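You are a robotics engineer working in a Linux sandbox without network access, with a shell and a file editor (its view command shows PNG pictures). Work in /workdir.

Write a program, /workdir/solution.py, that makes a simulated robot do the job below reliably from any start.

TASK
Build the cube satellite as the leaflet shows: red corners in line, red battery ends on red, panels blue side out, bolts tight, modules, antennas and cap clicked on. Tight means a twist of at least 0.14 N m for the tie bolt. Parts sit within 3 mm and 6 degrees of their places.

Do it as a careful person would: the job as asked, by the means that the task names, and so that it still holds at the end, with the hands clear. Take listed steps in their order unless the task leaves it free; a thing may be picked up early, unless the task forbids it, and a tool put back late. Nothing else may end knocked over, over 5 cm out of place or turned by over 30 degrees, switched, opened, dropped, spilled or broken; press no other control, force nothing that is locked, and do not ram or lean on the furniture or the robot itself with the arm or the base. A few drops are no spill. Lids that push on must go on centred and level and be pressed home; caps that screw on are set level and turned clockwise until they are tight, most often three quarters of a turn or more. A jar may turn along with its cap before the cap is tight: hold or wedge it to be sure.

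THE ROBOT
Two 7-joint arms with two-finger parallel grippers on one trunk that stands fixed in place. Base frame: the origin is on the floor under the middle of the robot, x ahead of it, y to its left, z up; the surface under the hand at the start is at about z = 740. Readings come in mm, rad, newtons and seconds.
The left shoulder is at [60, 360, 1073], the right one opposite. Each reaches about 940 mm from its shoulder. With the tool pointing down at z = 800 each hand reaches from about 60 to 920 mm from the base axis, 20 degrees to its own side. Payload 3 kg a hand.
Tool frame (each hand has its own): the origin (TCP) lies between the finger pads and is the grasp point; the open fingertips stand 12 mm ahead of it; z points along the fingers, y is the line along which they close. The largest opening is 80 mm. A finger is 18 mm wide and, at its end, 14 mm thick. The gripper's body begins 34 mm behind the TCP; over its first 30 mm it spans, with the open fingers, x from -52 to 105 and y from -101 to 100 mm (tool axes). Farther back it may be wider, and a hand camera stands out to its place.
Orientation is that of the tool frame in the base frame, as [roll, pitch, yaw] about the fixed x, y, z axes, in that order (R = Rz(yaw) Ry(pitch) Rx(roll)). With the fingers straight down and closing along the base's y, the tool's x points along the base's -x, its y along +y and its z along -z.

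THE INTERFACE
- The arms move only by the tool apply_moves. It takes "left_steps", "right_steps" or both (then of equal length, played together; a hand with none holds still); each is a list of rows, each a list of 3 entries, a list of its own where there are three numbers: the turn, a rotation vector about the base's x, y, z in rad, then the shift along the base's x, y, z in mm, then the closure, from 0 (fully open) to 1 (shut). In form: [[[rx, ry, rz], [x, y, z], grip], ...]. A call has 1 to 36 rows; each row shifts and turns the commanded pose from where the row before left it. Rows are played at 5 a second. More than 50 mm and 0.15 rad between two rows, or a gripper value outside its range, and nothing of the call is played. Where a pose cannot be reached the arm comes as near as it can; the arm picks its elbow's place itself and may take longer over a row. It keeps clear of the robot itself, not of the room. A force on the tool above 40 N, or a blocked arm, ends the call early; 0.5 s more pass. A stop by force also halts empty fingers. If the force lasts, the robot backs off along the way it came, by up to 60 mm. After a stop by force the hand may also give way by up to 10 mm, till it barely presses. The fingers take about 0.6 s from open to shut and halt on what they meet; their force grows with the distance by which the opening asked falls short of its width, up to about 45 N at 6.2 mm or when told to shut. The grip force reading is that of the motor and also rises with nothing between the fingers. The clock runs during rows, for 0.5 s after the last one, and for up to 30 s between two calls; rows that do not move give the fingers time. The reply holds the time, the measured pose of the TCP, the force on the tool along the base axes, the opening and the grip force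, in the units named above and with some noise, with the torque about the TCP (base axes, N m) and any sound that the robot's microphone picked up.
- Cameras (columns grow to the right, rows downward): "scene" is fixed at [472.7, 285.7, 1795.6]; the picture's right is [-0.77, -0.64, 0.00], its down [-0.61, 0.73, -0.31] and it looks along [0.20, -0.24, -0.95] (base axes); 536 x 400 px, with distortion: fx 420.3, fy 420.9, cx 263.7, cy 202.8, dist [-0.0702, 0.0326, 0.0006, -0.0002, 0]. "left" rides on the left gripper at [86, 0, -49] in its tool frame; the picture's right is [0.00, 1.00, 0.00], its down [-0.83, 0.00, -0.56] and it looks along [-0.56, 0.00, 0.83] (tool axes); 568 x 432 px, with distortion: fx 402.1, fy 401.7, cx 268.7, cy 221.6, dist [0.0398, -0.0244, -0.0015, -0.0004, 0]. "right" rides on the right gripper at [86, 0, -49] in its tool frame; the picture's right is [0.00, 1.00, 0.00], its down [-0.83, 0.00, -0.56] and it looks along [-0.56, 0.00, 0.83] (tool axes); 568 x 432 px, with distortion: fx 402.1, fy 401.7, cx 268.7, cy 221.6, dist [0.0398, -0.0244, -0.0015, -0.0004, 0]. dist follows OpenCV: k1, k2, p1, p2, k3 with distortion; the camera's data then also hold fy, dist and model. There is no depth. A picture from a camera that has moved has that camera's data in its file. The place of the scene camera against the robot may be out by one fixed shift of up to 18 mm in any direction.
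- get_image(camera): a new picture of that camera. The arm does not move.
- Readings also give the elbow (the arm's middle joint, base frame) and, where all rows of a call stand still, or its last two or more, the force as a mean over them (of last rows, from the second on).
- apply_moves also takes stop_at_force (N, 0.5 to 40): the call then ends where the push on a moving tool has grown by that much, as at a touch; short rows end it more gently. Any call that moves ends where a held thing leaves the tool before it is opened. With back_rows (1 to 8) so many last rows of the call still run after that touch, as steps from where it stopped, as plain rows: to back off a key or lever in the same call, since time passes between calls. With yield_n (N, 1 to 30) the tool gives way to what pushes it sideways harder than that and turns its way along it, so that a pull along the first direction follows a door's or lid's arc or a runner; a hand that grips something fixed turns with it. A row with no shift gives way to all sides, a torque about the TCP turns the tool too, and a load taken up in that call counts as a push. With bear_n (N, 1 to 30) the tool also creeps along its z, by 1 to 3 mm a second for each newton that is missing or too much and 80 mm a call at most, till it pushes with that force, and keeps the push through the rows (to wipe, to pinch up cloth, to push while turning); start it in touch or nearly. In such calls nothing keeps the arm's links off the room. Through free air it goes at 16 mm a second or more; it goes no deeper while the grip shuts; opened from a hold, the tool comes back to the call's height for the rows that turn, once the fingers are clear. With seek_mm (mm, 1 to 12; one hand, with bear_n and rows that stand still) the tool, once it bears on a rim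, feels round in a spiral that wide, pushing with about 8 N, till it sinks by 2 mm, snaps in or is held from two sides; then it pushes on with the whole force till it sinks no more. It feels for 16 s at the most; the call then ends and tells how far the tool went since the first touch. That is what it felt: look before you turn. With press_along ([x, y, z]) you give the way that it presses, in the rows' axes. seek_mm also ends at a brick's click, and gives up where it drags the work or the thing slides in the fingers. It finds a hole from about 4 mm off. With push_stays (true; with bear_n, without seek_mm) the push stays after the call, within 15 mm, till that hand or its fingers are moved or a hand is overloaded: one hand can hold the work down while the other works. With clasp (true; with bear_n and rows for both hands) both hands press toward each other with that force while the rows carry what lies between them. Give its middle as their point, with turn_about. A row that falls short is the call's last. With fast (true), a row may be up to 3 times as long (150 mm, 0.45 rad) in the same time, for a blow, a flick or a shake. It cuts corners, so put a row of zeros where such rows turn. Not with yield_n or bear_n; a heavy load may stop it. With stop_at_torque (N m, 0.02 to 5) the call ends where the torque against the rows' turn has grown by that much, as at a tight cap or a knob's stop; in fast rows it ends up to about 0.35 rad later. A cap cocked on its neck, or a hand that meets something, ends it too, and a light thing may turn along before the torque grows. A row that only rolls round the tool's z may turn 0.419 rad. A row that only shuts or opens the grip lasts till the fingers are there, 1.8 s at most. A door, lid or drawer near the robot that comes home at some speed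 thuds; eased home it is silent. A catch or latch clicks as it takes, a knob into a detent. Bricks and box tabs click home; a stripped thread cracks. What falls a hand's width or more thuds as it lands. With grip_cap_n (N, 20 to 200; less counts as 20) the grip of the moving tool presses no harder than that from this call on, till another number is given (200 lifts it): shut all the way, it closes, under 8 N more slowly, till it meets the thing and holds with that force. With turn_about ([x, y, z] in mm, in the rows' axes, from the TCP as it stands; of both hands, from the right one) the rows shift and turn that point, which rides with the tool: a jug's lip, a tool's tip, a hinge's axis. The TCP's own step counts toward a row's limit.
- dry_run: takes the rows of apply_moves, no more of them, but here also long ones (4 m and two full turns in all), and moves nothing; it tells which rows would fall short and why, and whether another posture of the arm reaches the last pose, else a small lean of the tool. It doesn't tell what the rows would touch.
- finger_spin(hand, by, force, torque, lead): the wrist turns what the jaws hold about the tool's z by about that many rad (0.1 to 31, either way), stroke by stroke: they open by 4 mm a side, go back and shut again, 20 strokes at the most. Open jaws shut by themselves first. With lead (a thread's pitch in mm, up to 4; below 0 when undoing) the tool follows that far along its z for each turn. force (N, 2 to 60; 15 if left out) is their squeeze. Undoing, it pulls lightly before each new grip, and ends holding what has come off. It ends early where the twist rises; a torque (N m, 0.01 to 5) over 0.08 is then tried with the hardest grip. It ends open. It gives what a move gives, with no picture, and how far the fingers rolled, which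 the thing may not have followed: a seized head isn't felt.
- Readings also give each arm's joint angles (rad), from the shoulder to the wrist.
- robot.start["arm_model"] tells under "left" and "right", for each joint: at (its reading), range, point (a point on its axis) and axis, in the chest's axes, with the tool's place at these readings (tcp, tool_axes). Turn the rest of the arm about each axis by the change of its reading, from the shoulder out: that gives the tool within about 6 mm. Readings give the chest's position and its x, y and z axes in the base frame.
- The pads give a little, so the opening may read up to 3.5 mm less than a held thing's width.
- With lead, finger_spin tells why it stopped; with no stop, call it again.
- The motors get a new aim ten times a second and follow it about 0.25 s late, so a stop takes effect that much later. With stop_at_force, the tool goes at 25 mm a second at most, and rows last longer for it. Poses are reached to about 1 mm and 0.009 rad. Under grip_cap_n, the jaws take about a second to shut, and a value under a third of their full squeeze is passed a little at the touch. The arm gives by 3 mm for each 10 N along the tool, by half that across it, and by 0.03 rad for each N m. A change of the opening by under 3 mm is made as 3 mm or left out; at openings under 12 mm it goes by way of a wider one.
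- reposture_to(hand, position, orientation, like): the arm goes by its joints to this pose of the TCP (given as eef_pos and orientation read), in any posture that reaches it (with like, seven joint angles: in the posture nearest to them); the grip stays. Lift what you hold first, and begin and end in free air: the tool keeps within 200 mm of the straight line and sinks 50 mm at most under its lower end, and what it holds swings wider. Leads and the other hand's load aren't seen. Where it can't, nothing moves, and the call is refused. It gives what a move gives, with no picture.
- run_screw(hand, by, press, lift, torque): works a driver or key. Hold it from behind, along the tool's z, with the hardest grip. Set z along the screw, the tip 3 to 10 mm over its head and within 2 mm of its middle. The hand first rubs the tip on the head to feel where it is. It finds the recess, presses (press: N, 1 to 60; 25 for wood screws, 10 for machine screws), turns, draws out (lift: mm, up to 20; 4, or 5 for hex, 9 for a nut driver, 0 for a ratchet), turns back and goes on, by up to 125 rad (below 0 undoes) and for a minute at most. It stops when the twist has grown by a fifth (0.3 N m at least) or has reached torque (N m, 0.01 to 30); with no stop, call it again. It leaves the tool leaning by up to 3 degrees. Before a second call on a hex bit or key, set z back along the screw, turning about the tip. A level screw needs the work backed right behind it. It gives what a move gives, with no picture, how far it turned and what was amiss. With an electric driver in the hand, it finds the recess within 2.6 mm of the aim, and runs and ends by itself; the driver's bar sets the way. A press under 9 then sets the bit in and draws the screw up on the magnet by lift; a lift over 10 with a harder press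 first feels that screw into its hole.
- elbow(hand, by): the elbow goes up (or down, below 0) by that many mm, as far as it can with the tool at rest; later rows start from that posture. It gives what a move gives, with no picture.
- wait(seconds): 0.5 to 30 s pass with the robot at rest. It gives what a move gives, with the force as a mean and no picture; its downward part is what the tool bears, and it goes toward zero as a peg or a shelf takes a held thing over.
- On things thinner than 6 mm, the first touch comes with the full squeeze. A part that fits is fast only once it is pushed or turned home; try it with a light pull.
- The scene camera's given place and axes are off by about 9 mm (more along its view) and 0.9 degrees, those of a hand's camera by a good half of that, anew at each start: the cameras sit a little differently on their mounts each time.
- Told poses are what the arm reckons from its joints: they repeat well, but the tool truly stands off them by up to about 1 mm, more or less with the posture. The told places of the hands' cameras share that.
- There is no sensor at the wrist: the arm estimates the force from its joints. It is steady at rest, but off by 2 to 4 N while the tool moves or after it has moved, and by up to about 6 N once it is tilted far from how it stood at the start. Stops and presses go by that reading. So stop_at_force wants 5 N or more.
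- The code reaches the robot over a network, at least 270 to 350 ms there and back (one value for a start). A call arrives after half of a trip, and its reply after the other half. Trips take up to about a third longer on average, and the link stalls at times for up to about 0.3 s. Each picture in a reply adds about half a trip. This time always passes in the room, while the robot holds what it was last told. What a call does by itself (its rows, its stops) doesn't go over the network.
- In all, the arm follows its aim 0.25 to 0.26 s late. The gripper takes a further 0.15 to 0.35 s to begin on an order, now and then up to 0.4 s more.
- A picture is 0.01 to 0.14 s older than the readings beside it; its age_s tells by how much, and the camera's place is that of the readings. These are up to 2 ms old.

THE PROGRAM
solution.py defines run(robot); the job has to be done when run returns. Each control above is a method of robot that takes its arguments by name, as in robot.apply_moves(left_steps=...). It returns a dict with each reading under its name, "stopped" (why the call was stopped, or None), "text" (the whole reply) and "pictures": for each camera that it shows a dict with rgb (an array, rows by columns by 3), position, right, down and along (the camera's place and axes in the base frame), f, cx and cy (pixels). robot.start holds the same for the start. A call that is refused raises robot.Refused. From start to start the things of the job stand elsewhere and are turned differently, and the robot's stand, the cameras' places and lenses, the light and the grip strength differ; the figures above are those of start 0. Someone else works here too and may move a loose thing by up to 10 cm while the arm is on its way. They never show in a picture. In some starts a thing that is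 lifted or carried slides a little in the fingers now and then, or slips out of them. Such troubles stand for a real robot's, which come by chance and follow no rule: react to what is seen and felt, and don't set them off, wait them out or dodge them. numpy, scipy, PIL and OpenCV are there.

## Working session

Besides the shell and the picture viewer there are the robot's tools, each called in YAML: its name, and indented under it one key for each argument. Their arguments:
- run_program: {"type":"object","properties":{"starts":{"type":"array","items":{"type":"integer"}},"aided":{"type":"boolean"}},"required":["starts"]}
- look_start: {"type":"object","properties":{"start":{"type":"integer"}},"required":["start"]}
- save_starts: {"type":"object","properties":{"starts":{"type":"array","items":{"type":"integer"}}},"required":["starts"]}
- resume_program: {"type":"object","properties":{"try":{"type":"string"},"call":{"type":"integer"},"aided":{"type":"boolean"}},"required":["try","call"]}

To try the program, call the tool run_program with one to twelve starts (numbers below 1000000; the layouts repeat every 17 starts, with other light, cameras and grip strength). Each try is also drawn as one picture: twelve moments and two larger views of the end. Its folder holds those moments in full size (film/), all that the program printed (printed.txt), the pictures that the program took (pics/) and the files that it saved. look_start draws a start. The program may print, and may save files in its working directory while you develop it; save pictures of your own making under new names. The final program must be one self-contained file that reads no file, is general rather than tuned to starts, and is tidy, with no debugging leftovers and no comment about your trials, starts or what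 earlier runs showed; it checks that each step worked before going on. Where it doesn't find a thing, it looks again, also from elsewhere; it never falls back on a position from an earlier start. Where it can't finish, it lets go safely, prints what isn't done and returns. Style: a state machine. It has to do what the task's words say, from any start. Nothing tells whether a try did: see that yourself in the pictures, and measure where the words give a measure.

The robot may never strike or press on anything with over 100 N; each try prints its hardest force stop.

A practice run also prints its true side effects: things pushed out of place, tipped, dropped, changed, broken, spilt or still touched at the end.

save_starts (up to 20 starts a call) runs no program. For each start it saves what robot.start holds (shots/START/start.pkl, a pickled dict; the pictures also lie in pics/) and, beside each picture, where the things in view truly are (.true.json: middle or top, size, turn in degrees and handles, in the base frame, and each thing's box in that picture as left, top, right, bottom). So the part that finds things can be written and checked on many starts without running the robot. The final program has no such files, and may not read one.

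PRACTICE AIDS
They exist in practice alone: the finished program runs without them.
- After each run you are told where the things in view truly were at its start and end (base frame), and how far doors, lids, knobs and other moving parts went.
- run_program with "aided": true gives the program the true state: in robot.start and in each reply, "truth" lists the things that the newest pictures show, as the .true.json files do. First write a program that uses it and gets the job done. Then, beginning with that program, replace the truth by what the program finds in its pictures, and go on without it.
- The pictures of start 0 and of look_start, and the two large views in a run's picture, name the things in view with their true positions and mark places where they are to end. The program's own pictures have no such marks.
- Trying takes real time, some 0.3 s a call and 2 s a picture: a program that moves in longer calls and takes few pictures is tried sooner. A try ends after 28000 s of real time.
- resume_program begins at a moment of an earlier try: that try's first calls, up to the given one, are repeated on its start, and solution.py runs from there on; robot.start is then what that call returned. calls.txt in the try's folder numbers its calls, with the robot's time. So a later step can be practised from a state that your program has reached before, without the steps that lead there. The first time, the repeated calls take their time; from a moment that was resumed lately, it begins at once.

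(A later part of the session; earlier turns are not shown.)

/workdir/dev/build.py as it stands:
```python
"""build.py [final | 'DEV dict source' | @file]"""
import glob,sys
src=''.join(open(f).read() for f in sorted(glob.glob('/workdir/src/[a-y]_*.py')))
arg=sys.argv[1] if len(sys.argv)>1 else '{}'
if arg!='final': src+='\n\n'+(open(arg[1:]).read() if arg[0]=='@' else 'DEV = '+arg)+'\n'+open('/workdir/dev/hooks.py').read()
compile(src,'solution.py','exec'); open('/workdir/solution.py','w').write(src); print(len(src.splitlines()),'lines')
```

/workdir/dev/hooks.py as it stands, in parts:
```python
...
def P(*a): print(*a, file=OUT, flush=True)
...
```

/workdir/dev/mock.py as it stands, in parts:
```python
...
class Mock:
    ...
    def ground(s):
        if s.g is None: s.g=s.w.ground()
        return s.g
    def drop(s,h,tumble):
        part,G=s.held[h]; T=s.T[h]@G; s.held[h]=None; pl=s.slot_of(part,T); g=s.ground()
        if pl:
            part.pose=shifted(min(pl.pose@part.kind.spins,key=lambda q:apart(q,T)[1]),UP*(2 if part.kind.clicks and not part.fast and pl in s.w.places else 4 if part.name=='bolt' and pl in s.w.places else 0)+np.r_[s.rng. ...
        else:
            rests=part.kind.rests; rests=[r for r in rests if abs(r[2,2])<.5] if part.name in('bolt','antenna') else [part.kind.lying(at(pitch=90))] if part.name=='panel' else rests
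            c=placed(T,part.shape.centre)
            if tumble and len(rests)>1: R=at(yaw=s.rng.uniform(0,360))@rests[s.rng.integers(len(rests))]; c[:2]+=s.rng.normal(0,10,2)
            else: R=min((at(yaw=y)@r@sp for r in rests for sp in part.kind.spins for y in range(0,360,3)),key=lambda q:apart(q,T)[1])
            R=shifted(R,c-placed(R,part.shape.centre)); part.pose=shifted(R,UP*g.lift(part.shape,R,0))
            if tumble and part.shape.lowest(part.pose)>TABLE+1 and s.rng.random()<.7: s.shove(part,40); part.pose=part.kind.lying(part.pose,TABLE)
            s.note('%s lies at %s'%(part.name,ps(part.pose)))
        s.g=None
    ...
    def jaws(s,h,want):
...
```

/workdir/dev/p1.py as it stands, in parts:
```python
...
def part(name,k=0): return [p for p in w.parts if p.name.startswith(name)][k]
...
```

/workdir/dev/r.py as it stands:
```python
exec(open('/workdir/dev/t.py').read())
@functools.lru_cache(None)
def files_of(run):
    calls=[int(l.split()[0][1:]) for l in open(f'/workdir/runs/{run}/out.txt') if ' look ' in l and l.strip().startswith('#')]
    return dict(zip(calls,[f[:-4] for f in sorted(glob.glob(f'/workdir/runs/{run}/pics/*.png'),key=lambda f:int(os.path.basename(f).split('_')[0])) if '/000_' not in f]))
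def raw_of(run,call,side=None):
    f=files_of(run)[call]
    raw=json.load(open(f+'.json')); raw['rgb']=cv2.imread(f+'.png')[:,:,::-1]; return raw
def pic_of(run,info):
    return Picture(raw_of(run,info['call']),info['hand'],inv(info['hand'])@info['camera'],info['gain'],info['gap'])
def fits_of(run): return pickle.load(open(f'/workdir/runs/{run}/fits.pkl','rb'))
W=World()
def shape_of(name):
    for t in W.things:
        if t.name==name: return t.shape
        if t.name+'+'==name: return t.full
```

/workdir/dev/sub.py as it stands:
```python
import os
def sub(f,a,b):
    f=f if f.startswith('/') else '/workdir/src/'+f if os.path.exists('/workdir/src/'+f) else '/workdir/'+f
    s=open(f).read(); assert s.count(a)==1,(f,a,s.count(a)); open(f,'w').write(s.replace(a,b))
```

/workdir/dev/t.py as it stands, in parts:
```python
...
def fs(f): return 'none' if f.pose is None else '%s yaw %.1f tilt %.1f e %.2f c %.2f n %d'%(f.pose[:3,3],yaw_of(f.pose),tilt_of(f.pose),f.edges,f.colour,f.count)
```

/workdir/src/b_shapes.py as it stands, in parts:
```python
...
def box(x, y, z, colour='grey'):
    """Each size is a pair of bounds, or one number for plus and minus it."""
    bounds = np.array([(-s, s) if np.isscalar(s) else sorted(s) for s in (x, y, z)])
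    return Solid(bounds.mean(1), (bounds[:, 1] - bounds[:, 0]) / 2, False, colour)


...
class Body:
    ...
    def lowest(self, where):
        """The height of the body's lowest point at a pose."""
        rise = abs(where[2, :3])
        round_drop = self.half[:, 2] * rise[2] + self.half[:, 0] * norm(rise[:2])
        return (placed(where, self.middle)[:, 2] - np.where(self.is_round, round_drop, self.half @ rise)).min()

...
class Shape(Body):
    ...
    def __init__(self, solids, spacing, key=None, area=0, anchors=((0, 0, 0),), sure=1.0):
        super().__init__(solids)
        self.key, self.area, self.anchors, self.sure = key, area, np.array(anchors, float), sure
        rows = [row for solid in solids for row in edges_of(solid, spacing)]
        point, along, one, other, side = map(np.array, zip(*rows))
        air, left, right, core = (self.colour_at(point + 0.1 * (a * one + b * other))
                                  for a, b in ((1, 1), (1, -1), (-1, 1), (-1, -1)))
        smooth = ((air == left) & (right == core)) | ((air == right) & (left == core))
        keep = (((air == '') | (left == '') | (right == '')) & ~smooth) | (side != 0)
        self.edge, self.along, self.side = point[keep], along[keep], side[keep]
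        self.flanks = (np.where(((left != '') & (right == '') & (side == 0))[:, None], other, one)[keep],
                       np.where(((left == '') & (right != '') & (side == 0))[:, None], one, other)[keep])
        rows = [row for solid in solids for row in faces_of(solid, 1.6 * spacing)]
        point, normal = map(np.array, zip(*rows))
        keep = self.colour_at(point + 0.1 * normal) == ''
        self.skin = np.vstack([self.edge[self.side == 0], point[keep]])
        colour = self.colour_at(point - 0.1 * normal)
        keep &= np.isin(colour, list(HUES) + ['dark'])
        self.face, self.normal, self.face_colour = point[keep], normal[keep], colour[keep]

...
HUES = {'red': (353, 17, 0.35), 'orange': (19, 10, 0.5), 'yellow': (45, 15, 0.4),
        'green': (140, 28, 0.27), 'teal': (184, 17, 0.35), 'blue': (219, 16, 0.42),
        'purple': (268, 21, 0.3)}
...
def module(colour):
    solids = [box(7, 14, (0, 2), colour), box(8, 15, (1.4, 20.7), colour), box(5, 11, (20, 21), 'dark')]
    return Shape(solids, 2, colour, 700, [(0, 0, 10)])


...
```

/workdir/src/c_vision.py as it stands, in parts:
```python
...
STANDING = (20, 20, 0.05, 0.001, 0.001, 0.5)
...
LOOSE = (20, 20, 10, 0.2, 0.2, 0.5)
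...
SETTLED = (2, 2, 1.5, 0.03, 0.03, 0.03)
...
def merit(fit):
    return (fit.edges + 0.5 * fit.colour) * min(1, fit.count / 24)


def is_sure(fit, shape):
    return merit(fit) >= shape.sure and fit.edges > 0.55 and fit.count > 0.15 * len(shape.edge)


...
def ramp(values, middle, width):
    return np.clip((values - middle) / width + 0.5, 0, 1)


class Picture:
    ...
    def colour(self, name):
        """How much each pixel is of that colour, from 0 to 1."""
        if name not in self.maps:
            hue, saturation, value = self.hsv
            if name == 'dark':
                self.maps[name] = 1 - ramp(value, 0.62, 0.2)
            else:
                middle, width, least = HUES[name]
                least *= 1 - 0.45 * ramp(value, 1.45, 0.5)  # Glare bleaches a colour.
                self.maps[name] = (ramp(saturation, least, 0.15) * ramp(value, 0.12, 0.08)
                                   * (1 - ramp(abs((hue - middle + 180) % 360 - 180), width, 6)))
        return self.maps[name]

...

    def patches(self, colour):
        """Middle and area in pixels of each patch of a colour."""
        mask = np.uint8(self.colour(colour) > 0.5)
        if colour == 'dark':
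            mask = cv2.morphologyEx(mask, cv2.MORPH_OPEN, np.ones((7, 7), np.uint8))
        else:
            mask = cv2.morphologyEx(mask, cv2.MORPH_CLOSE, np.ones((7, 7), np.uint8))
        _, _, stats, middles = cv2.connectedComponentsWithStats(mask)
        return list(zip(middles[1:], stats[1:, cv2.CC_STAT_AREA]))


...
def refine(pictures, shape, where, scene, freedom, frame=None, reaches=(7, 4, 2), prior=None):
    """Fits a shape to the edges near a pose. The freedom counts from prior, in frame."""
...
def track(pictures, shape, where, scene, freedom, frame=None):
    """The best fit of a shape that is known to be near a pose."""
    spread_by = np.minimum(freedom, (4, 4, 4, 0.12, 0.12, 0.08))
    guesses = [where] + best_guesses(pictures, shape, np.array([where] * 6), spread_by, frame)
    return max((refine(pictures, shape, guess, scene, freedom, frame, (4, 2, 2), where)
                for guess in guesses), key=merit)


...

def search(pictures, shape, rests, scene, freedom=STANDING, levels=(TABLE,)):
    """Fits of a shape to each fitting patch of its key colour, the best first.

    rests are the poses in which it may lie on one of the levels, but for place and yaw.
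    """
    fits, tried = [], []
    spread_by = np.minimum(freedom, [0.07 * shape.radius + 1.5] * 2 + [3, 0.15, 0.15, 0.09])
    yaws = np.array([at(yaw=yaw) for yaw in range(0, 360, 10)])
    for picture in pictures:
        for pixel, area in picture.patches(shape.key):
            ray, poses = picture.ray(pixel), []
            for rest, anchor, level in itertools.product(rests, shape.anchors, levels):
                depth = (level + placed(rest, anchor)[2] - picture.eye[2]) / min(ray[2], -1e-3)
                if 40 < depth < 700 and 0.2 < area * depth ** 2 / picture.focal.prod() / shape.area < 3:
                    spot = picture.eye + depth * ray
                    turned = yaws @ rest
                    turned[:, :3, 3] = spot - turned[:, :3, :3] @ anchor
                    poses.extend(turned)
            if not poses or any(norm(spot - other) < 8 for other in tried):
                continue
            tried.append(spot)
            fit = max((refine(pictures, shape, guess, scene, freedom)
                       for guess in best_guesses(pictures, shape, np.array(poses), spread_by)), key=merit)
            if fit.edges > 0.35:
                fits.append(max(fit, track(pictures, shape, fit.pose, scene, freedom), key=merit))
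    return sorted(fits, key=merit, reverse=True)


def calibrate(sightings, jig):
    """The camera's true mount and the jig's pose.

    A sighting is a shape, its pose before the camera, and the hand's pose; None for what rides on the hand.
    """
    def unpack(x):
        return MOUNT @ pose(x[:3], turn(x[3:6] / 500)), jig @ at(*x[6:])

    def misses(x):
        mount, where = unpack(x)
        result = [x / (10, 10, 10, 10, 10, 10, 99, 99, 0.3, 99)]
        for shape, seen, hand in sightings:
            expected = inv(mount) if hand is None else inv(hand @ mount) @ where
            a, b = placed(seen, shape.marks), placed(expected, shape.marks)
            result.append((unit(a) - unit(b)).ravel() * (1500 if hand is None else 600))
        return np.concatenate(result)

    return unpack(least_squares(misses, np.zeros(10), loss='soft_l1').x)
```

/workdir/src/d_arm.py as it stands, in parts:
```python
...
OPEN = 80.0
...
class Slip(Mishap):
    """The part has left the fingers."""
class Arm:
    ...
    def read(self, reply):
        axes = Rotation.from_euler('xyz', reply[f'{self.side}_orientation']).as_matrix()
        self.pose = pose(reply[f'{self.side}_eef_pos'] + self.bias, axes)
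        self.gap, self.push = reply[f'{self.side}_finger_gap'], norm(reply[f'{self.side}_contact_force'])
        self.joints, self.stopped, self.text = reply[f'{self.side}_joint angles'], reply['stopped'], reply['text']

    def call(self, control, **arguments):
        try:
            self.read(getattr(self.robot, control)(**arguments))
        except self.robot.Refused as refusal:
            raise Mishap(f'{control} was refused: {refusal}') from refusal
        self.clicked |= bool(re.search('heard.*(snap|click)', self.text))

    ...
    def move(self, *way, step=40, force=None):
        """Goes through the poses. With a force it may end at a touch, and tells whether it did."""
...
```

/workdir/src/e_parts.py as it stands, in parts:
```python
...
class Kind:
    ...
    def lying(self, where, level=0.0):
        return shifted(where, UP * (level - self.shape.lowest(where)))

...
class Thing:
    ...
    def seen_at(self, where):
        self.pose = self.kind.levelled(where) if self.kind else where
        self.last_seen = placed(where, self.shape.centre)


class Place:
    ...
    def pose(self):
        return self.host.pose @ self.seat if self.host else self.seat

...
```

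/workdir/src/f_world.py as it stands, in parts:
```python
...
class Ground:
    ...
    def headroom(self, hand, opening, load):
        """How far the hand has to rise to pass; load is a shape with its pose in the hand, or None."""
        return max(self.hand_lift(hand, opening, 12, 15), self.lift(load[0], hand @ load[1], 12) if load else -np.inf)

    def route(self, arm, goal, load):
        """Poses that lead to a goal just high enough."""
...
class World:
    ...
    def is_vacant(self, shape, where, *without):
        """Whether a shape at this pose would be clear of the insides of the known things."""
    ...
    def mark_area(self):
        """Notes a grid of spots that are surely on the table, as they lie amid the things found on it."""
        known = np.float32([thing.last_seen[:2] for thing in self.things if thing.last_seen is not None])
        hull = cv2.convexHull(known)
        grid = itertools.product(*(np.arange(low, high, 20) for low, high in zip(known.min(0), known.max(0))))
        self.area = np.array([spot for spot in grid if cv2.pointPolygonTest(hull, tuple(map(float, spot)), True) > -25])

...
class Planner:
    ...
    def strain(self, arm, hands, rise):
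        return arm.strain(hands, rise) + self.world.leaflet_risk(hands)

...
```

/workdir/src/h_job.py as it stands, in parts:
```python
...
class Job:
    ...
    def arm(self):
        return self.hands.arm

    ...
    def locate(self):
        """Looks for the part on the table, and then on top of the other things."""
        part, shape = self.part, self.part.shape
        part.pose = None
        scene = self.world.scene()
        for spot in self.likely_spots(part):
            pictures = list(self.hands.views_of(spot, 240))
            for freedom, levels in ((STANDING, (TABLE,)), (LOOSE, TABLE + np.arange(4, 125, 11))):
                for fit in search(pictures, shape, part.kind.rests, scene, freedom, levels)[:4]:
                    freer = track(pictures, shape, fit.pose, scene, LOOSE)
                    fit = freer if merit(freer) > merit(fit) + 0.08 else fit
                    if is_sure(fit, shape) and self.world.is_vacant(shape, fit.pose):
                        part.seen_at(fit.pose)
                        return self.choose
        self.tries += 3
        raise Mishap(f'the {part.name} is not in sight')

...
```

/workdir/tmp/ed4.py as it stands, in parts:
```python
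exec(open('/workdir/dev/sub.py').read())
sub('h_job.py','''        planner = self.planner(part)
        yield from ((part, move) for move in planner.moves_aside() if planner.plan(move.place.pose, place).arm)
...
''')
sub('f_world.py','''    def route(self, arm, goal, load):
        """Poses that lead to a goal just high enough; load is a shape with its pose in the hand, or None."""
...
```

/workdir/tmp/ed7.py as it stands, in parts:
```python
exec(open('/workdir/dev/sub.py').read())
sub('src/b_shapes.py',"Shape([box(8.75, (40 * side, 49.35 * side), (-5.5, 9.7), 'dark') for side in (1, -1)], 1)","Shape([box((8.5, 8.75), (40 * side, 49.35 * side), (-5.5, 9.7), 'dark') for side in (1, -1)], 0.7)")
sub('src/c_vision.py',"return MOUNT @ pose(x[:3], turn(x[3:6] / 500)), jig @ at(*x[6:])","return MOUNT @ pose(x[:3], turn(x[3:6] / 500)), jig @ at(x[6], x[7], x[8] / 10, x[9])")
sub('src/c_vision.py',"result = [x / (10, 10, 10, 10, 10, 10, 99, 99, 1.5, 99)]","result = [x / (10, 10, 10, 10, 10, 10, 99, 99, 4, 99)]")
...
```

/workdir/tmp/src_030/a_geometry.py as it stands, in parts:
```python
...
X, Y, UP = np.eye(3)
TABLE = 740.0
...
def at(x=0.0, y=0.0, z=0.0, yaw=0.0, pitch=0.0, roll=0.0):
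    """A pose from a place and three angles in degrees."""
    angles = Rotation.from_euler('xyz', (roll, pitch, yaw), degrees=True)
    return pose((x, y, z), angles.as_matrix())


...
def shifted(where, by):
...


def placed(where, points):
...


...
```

```bash
cd /workdir && cat > tmp/ed5.py <<'EOF'
exec(open('/workdir/dev/sub.py').read())
sub('f_world.py','np.arange(low, high, 20) for low','np.arange(low + 20, high, 20) for low')
sub('b_shapes.py',"box(5, 11, (20, 21), 'dark')","box(5, 11, (20, 21), 'plain')")
sub('b_shapes.py',"list(HUES) + ['dark']","[*HUES, 'dark', 'plain']")
sub('c_vision.py','''                self.maps[name] = 1 - ramp(value, 0.62, 0.2)
''','''                self.maps[name] = 1 - ramp(value, 0.62, 0.2)
            elif name == 'plain':
                self.maps[name] = 1 - ramp(saturation, 0.33, 0.15) * ramp(value, 0.3, 0.1)
''')
sub('c_vision.py','''    def patches(self, colour):
        """Middle and area in pixels of each patch of a colour."""
''','''    def patches(self, colour, split):
        """Yields middle and area in pixels of each patch of a colour; with split also of its halves."""
''')
sub('c_vision.py','''        _, _, stats, middles = cv2.connectedComponentsWithStats(mask)
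        return list(zip(middles[1:], stats[1:, cv2.CC_STAT_AREA]))
''','''        count, labels, stats, middles = cv2.connectedComponentsWithStats(mask)
        for label in range(1, count):
            yield middles[label], stats[label, cv2.CC_STAT_AREA]
            if split and stats[label, cv2.CC_STAT_AREA] > 400:
                pixels = np.argwhere(labels == label)[:, ::-1]
                offsets = pixels - middles[label]
                for axis, side in itertools.product(np.linalg.eigh(offsets.T @ offsets)[1].T, (1, -1)):
                    half = pixels[side * offsets @ axis > 0]
                    yield half.mean(0), len(half)
''')
sub('c_vision.py','''def search(pictures, shape, rests, scene, freedom=STANDING, levels=(TABLE,)):
    """Fits of a shape to each fitting patch of its key colour, the best first.

    rests are the poses in which it may lie on one of the levels, but for place and yaw.
''','''def search(pictures, shape, rests, scene, freedom=STANDING, levels=(TABLE,), split=False):
    """Fits of a shape to each fitting patch of its key colour, the best first.

    rests are the poses in which it may lie on one of the levels, but for place and yaw.
    With split it is also found where it touches something of the same colour.
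''')
sub('c_vision.py','picture.patches(shape.key):','picture.patches(shape.key, split):')
sub('c_vision.py','''def calibrate(sightings''','''def right_way_up(pictures, shape, fit, scene):
    """The fit or its twin upside down, whichever has more speaking for it."""
    flipped = fit.pose @ pose(shape.centre) @ at(roll=180) @ pose(-shape.centre)
    twin = refine(pictures, shape, flipped, scene, SETTLED, reaches=(4, 2))
    return max(fit, twin, key=lambda fit: (fit.edges - 0.5) * fit.count / len(shape.edge) + fit.colour)


def calibrate(sightings''')
sub('h_job.py','''            for freedom, levels in ((STANDING, (TABLE,)), (LOOSE, TABLE + np.arange(4, 125, 11))):
                for fit in search(pictures, shape, part.kind.rests, scene, freedom, levels)[:4]:
                    freer = track(pictures, shape, fit.pose, scene, LOOSE)
                    fit = freer if merit(freer) > merit(fit) + 0.08 else fit
                    if is_sure(fit, shape) and self.world.is_vacant(shape, fit.pose):
                        part.seen_at(fit.pose)
                        return self.choose
''','''            for options in ({}, {'split': True}, {'freedom': LOOSE, 'levels': TABLE + np.arange(4, 125, 11)}):
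                fits = search(pictures, shape, part.kind.rests, scene, **options)
                for fit in [fit for fit in fits if self.world.is_vacant(shape, fit.pose)][:3]:
                    freer = track(pictures, shape, fit.pose, scene, LOOSE)
                    fit = right_way_up(pictures, shape, freer if merit(freer) > merit(fit) + 0.08 else fit, scene)
                    if is_sure(fit, shape) and self.world.is_vacant(shape, fit.pose):
                        part.seen_at(fit.pose)
                        return self.choose
''')
EOF
python3 tmp/ed5.py; python3 dev/lg.py 030_start8 'MISHAP' 40 | cut -c1-150 | tail -32
```

```text
 [124] search cell (700.3 1.5 749.0 y101.0 t90.1) e0.85 c0.96 n284
 [124] search cell (648.0 -77.0 749.0 y0.5 t89.8) e0.94 c0.50 n18
 [125] track cell (700.3 1.4 748.3 y101.0 t89.7) e0.87 c0.96 n285 d[ 0.1 -0.1 -0.6]
 rests (700.3 1.5 749.0 y101.0 t90.1) vs seat [-99.6 -98.2 -25. ] 101.0 fast False
 truth [700.0, 2.0, 749.0] 11.0 98 mine [699.9 1.4 749. ]
 snap 84
217 CHOOSE t210 tries 1 cell
 plan cell (651.2 -70.2 755.0 y-0.0 t90.0) left cost 3.8 w 64 pick (651.2 -70.2 761.5 y-0 l-0) put (609.2 -70.2 761.5 y-0 l-0) to (609.2 -70.2 755.0 y
219 APPROACH t210 tries 1 cell
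 #87 look l (651.8 -71.3 806.0 y-0 l-0)
 [126] track cradle (629.9 -70.7 740.5 y-0.0 t0.0) e0.50 c0.50 n129 d[-0.3 -0.5 0.5]
 [127] track cell (650.7 -70.3 755.0 y-0.1 t90.0) e0.52 c0.99 n92 d[-0.5 -0.1 -0. ]
 truth [651.0, -70.0, 755.0] -90.0 0 mine [650.5 -70.4 755.5]
225 PICK t219 tries 1 cell
 held (650.7 -71.1 763.1 y-0.2 t90.0) in hand [-0.16 0.35 6.41] feeler 0
231 CARRY t227 tries 1 cell
233 ALIGN t229 tries 1 cell
 #93 look l (608.5 -69.9 783.0 y0 l0)
 #95 look l (609.4 -70.5 776.3 y0 l0)
 [128] track cell inhand d[ 0.5 0. -0.1] a[ 0.2 -0.1 0. ] e0.89 n174
 [129] track cradle (630.6 -70.7 740.4 y-0.0 t0.0) e0.49 c0.50 n78 d[ 0.4 -0.5 0.4]
 held (610.0 -70.5 769.8 y0.3 t90.1) in hand [-0.65 0.39 6.54] feeler 0
 truth [610.0, -70.0, 769.0] -90.0 0 mine [610. -70.1 769.8]
241 LOWER t231 tries 1 cell
 #97 l n8 f6 (609.4 -71.1 761.8 y-0 l-0) gap 64.6 gf 26 F [0, 0, -1] TOUCH row 8
 lowered in h -0.1
245 RELEASE t236 tries 1 cell
 snap 100
250 CHOOSE t240 tries 1.5 cell
 plan cell (609.2 -70.2 755.0 y-0.0 t90.0) left cost 1.3 w 18 pick (607.5 -70.2 761.3 y-90 l15) put (801.0 99.3 790.0 y-90 l-0) to (799.5 99.3 774.0 y
252 APPROACH t240 tries 1.5 cell
 #103 look l (608.3 -69.8 805.8 y-90 l-15)
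```

```bash
cd /workdir && cat > tmp/q.py <<'EOF'
exec(open('/workdir/dev/r.py').read())
run='030_start8'; F=fits_of(run)
idx=[i for i,f in enumerate(F) if f['f']=='search' and f['shape']=='cell' and len(f['pics'])==3]
print(idx)
for i in idx[1:3]:
    f=F[i]; pics=[pic_of(run,p) for p in f['pics']]; scene=[(shape_of(n),T) for n,T in f['scene']]
    for split in (False,True):
        t=time.time(); r=search(pics,shape_of('cell'),f['where'],scene,split=split); print(i,split,'%.1fs'%(time.time()-t)); [print('   ',fs(g)) for g in r[:4]]
EOF
python3 tmp/q.py; grep -A3 -E "^LOCATE" runs/030_start8/out.txt | grep -c LOCATE; grep -h "truth" runs/030_start8/out.txt | tail -2
```

```text
[124, 132, 134, 170, 172]
132 False 0.5s
    [699.5    6.9  748.92] yaw 100.3 tilt 90.0 e 0.85 c 0.90 n 202
132 True 2.0s
    [699.53   6.89 748.9 ] yaw 100.3 tilt 89.9 e 0.85 c 0.90 n 202
    [699.5    6.9  748.92] yaw 100.3 tilt 90.0 e 0.85 c 0.90 n 202
    [694.54 -33.43 748.98] yaw -30.9 tilt 90.1 e 0.83 c 0.93 n 277
    [699.53   6.9  748.99] yaw 100.3 tilt 89.9 e 0.84 c 0.90 n 201
134 False 0.5s
    [699.5    6.9  748.92] yaw 100.3 tilt 90.0 e 0.85 c 0.90 n 202
134 True 1.8s
    [699.53   6.89 748.9 ] yaw 100.3 tilt 89.9 e 0.85 c 0.90 n 202
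    [699.5    6.9  748.92] yaw 100.3 tilt 90.0 e 0.85 c 0.90 n 202
    [694.54 -33.43 748.98] yaw -30.9 tilt 90.1 e 0.83 c 0.93 n 277
    [699.53   6.9  748.99] yaw 100.3 tilt 89.9 e 0.84 c 0.90 n 201
3
  truth [695.0, -34.0, 749.0] -122.0 67 mine [675.  -12.1 760. ]
  truth [695.0, -34.0, 749.0] -122.0 67 mine [675.  -12.1 760. ]
```

```bash
cd /workdir && cat > dev/drop.txt <<'EOF'
def forced(s, n, nxt):
    if n == 'give_up' and s.todo and s.todo[0].kind.name.split()[-1] in ('cell', 'module', 'cap', 'antenna'):
        NOW.setdefault('mishaps', []).append('SKIPPED ' + s.todo[0].kind.name); s.todo.pop(0); s.tries = 0; s.held = None; s.part.place = s.world.places[1]
        return s.choose
    if n == 'pick' and nxt == s.bring and not getattr(s.part, 'dropped', 0):
        s.part.dropped = 1; arm = s.arm
        rng = NOW.setdefault('rng', np.random.default_rng(int(abs(arm.mount[0, 3]) * 1e4)))
        if rng.random() > dict(cell=.5, antenna=.25).get(s.part.name, .85): return nxt
        where = arm.aim @ s.held; load = (s.part.shape, s.held); g = s.world.ground()
        front = s.world.jig.pose[:2, 3] - (140, 0); f = rng.uniform(.35, 1.); up = rng.choice([0, 0, 40, 80]); lean = rng.choice([0, 1]) * (s.part.name != 'cell') * 38
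        goal = where[:2, 3] + f * (front - where[:2, 3]) + (up * .7 * (f > .8), 0)
        hand = shifted(arm.aim, np.append(goal - where[:2, 3], TABLE + 24 + up - s.part.shape.lowest(where)))
        if lean: hand = min((hand @ at(pitch=k * lean) for k in (1, -1)), key=lambda h: float(arm.strain(h)))
        hand = shifted(hand, UP * max(g.headroom(hand, 60, load), 0))
        if not np.isfinite(arm.strain(hand)): return nxt
        P('  FORCED DROP f%.2f up%d lean%d' % (f, up, lean))
        rows = arm.rows(g.route(arm, hand, load), 20)[:36]
        for r in rows[-4:]: r[2] = 1 - (s.move.grip.width + 12) / OPEN
        arm.call('apply_moves', **{arm.side + '_steps': rows}); arm.aim = arm.pose; arm.jaws(s.move.grip.width + 12)
        s.mishap = Slip('forced'); s.tries += 1; arm.opening = 0; NOW.setdefault('mishaps', []).append('forced ' + s.part.name.split()[0])
        return s.recover
    return nxt
DEV = dict(notight=True, after=forced)
EOF
sed -i 's/DEV=eval(a\[3\] or .{}.); exec/exec(open(a[3][1:]).read() if (a[3] or " ")[0]=="@" else "DEV="+(a[3] or "{}")); exec/' dev/mock.py; grep -n 'a\[3\]' dev/mock.py | cut -c1-200; (time timeout 570 python3 dev/mock.py 3 0 3 @/workdir/dev/drop.txt) > tmp/a.txt 2>&1 & timeout 570 python3 dev/mock.py 12 0.15 12 @/workdir/dev/drop.txt 2>&1 | tail -5 | cut -c1-900; wait; tail -8 tmp/a.txt | cut -c1-900
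```

```text
134:    exec(open(a[3][1:]).read() if (a[3] or " ")[0]=="@" else "DEV="+(a[3] or "{}")); exec(open('/workdir/dev/hooks.py').read())
Stopped: the cell is not in sight
Stopped: the top plate is not in sight
Not done: top plate, bolt, bolt, bolt, bolt, cap, antenna, antenna
t2966 rt385 blocked {'cell': 2} | mishaps {'forced cell': 1, 'cell:the cell is not in sight': 8, 'SKIPPED cell': 2, 'cell:the held thing left the tool': 1, 'forced orange': 1, 'forced purple': 1, 'top plate:the held thing left the tool': 1, 'top plate:the top plate is not in sight': 4}
12 12 undone ['top plate', 'cell', 'cell', 'bolt', 'bolt', 'bolt', 'bolt', 'cap', 'antenna', 'antenna'] ['slip', 'cell lies at (610.5 -58.7 749.0 y0.0 t90.0)', 'COLLISION 1.2 at (609.1 -70.1 768.8 y-0 l0)', 'COLLISION 1.2 at (609.4 -69.9 768.8 y-0 l0)', 'slip', 'cell lies at (609.4 -70.3 749.0 y0.0 t90.0)', 'orange module lies at (642.5 -7.8 740.0 y3.0 t0.0)', 'purple module lies at (590.9 94.9 740.0 y135.0 t0.0)', 'purple module lies at (590.9 94.9 740.0 y135.0 t0.0)', 'slip', 'top plate lies at (770.0 100.0 740.0 y0.0 t0.0)']
Stopped: the antenna is not in sight
The satellite is built.
t2148 rt215 blocked None | mishaps {'forced cell': 1, 'forced purple': 1, 'purple module:the purple module is not in sight': 4, 'SKIPPED purple module': 1, 'forced cap': 1, 'forced antenna': 1, 'antenna:the antenna is not in sight': 4, 'SKIPPED antenna': 1}
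3 3 undone ['purple module', 'bolt', 'bolt', 'bolt', 'bolt', 'antenna'] ['cell lies at (621.3 29.1 749.0 y0.0 t90.0)', 'purple module lies at (610.1 -73.3 740.0 y3.0 t0.0)', 'cap lies at (636.4 -141.8 740.0 y0.0 t0.0)', 'antenna lies at (740.1 55.7 746.7 y-45.0 t90.0)']

real	3m35.600s
user	3m31.617s
sys	0m1.320s
```

```bash
cd /workdir && python3 - <<'EOF'
exec(open('/workdir/dev/sub.py').read())
sub('dev/mock.py',"R=shifted(R,c-placed(R,part.shape.centre)); part.pose","R=part.kind.lying(shifted(R,c-placed(R,part.shape.centre)),TABLE); part.pose")
EOF
python3 dev/build.py @dev/drop.txt; cp -r src tmp/src_032
```

```text
2075 lines
```

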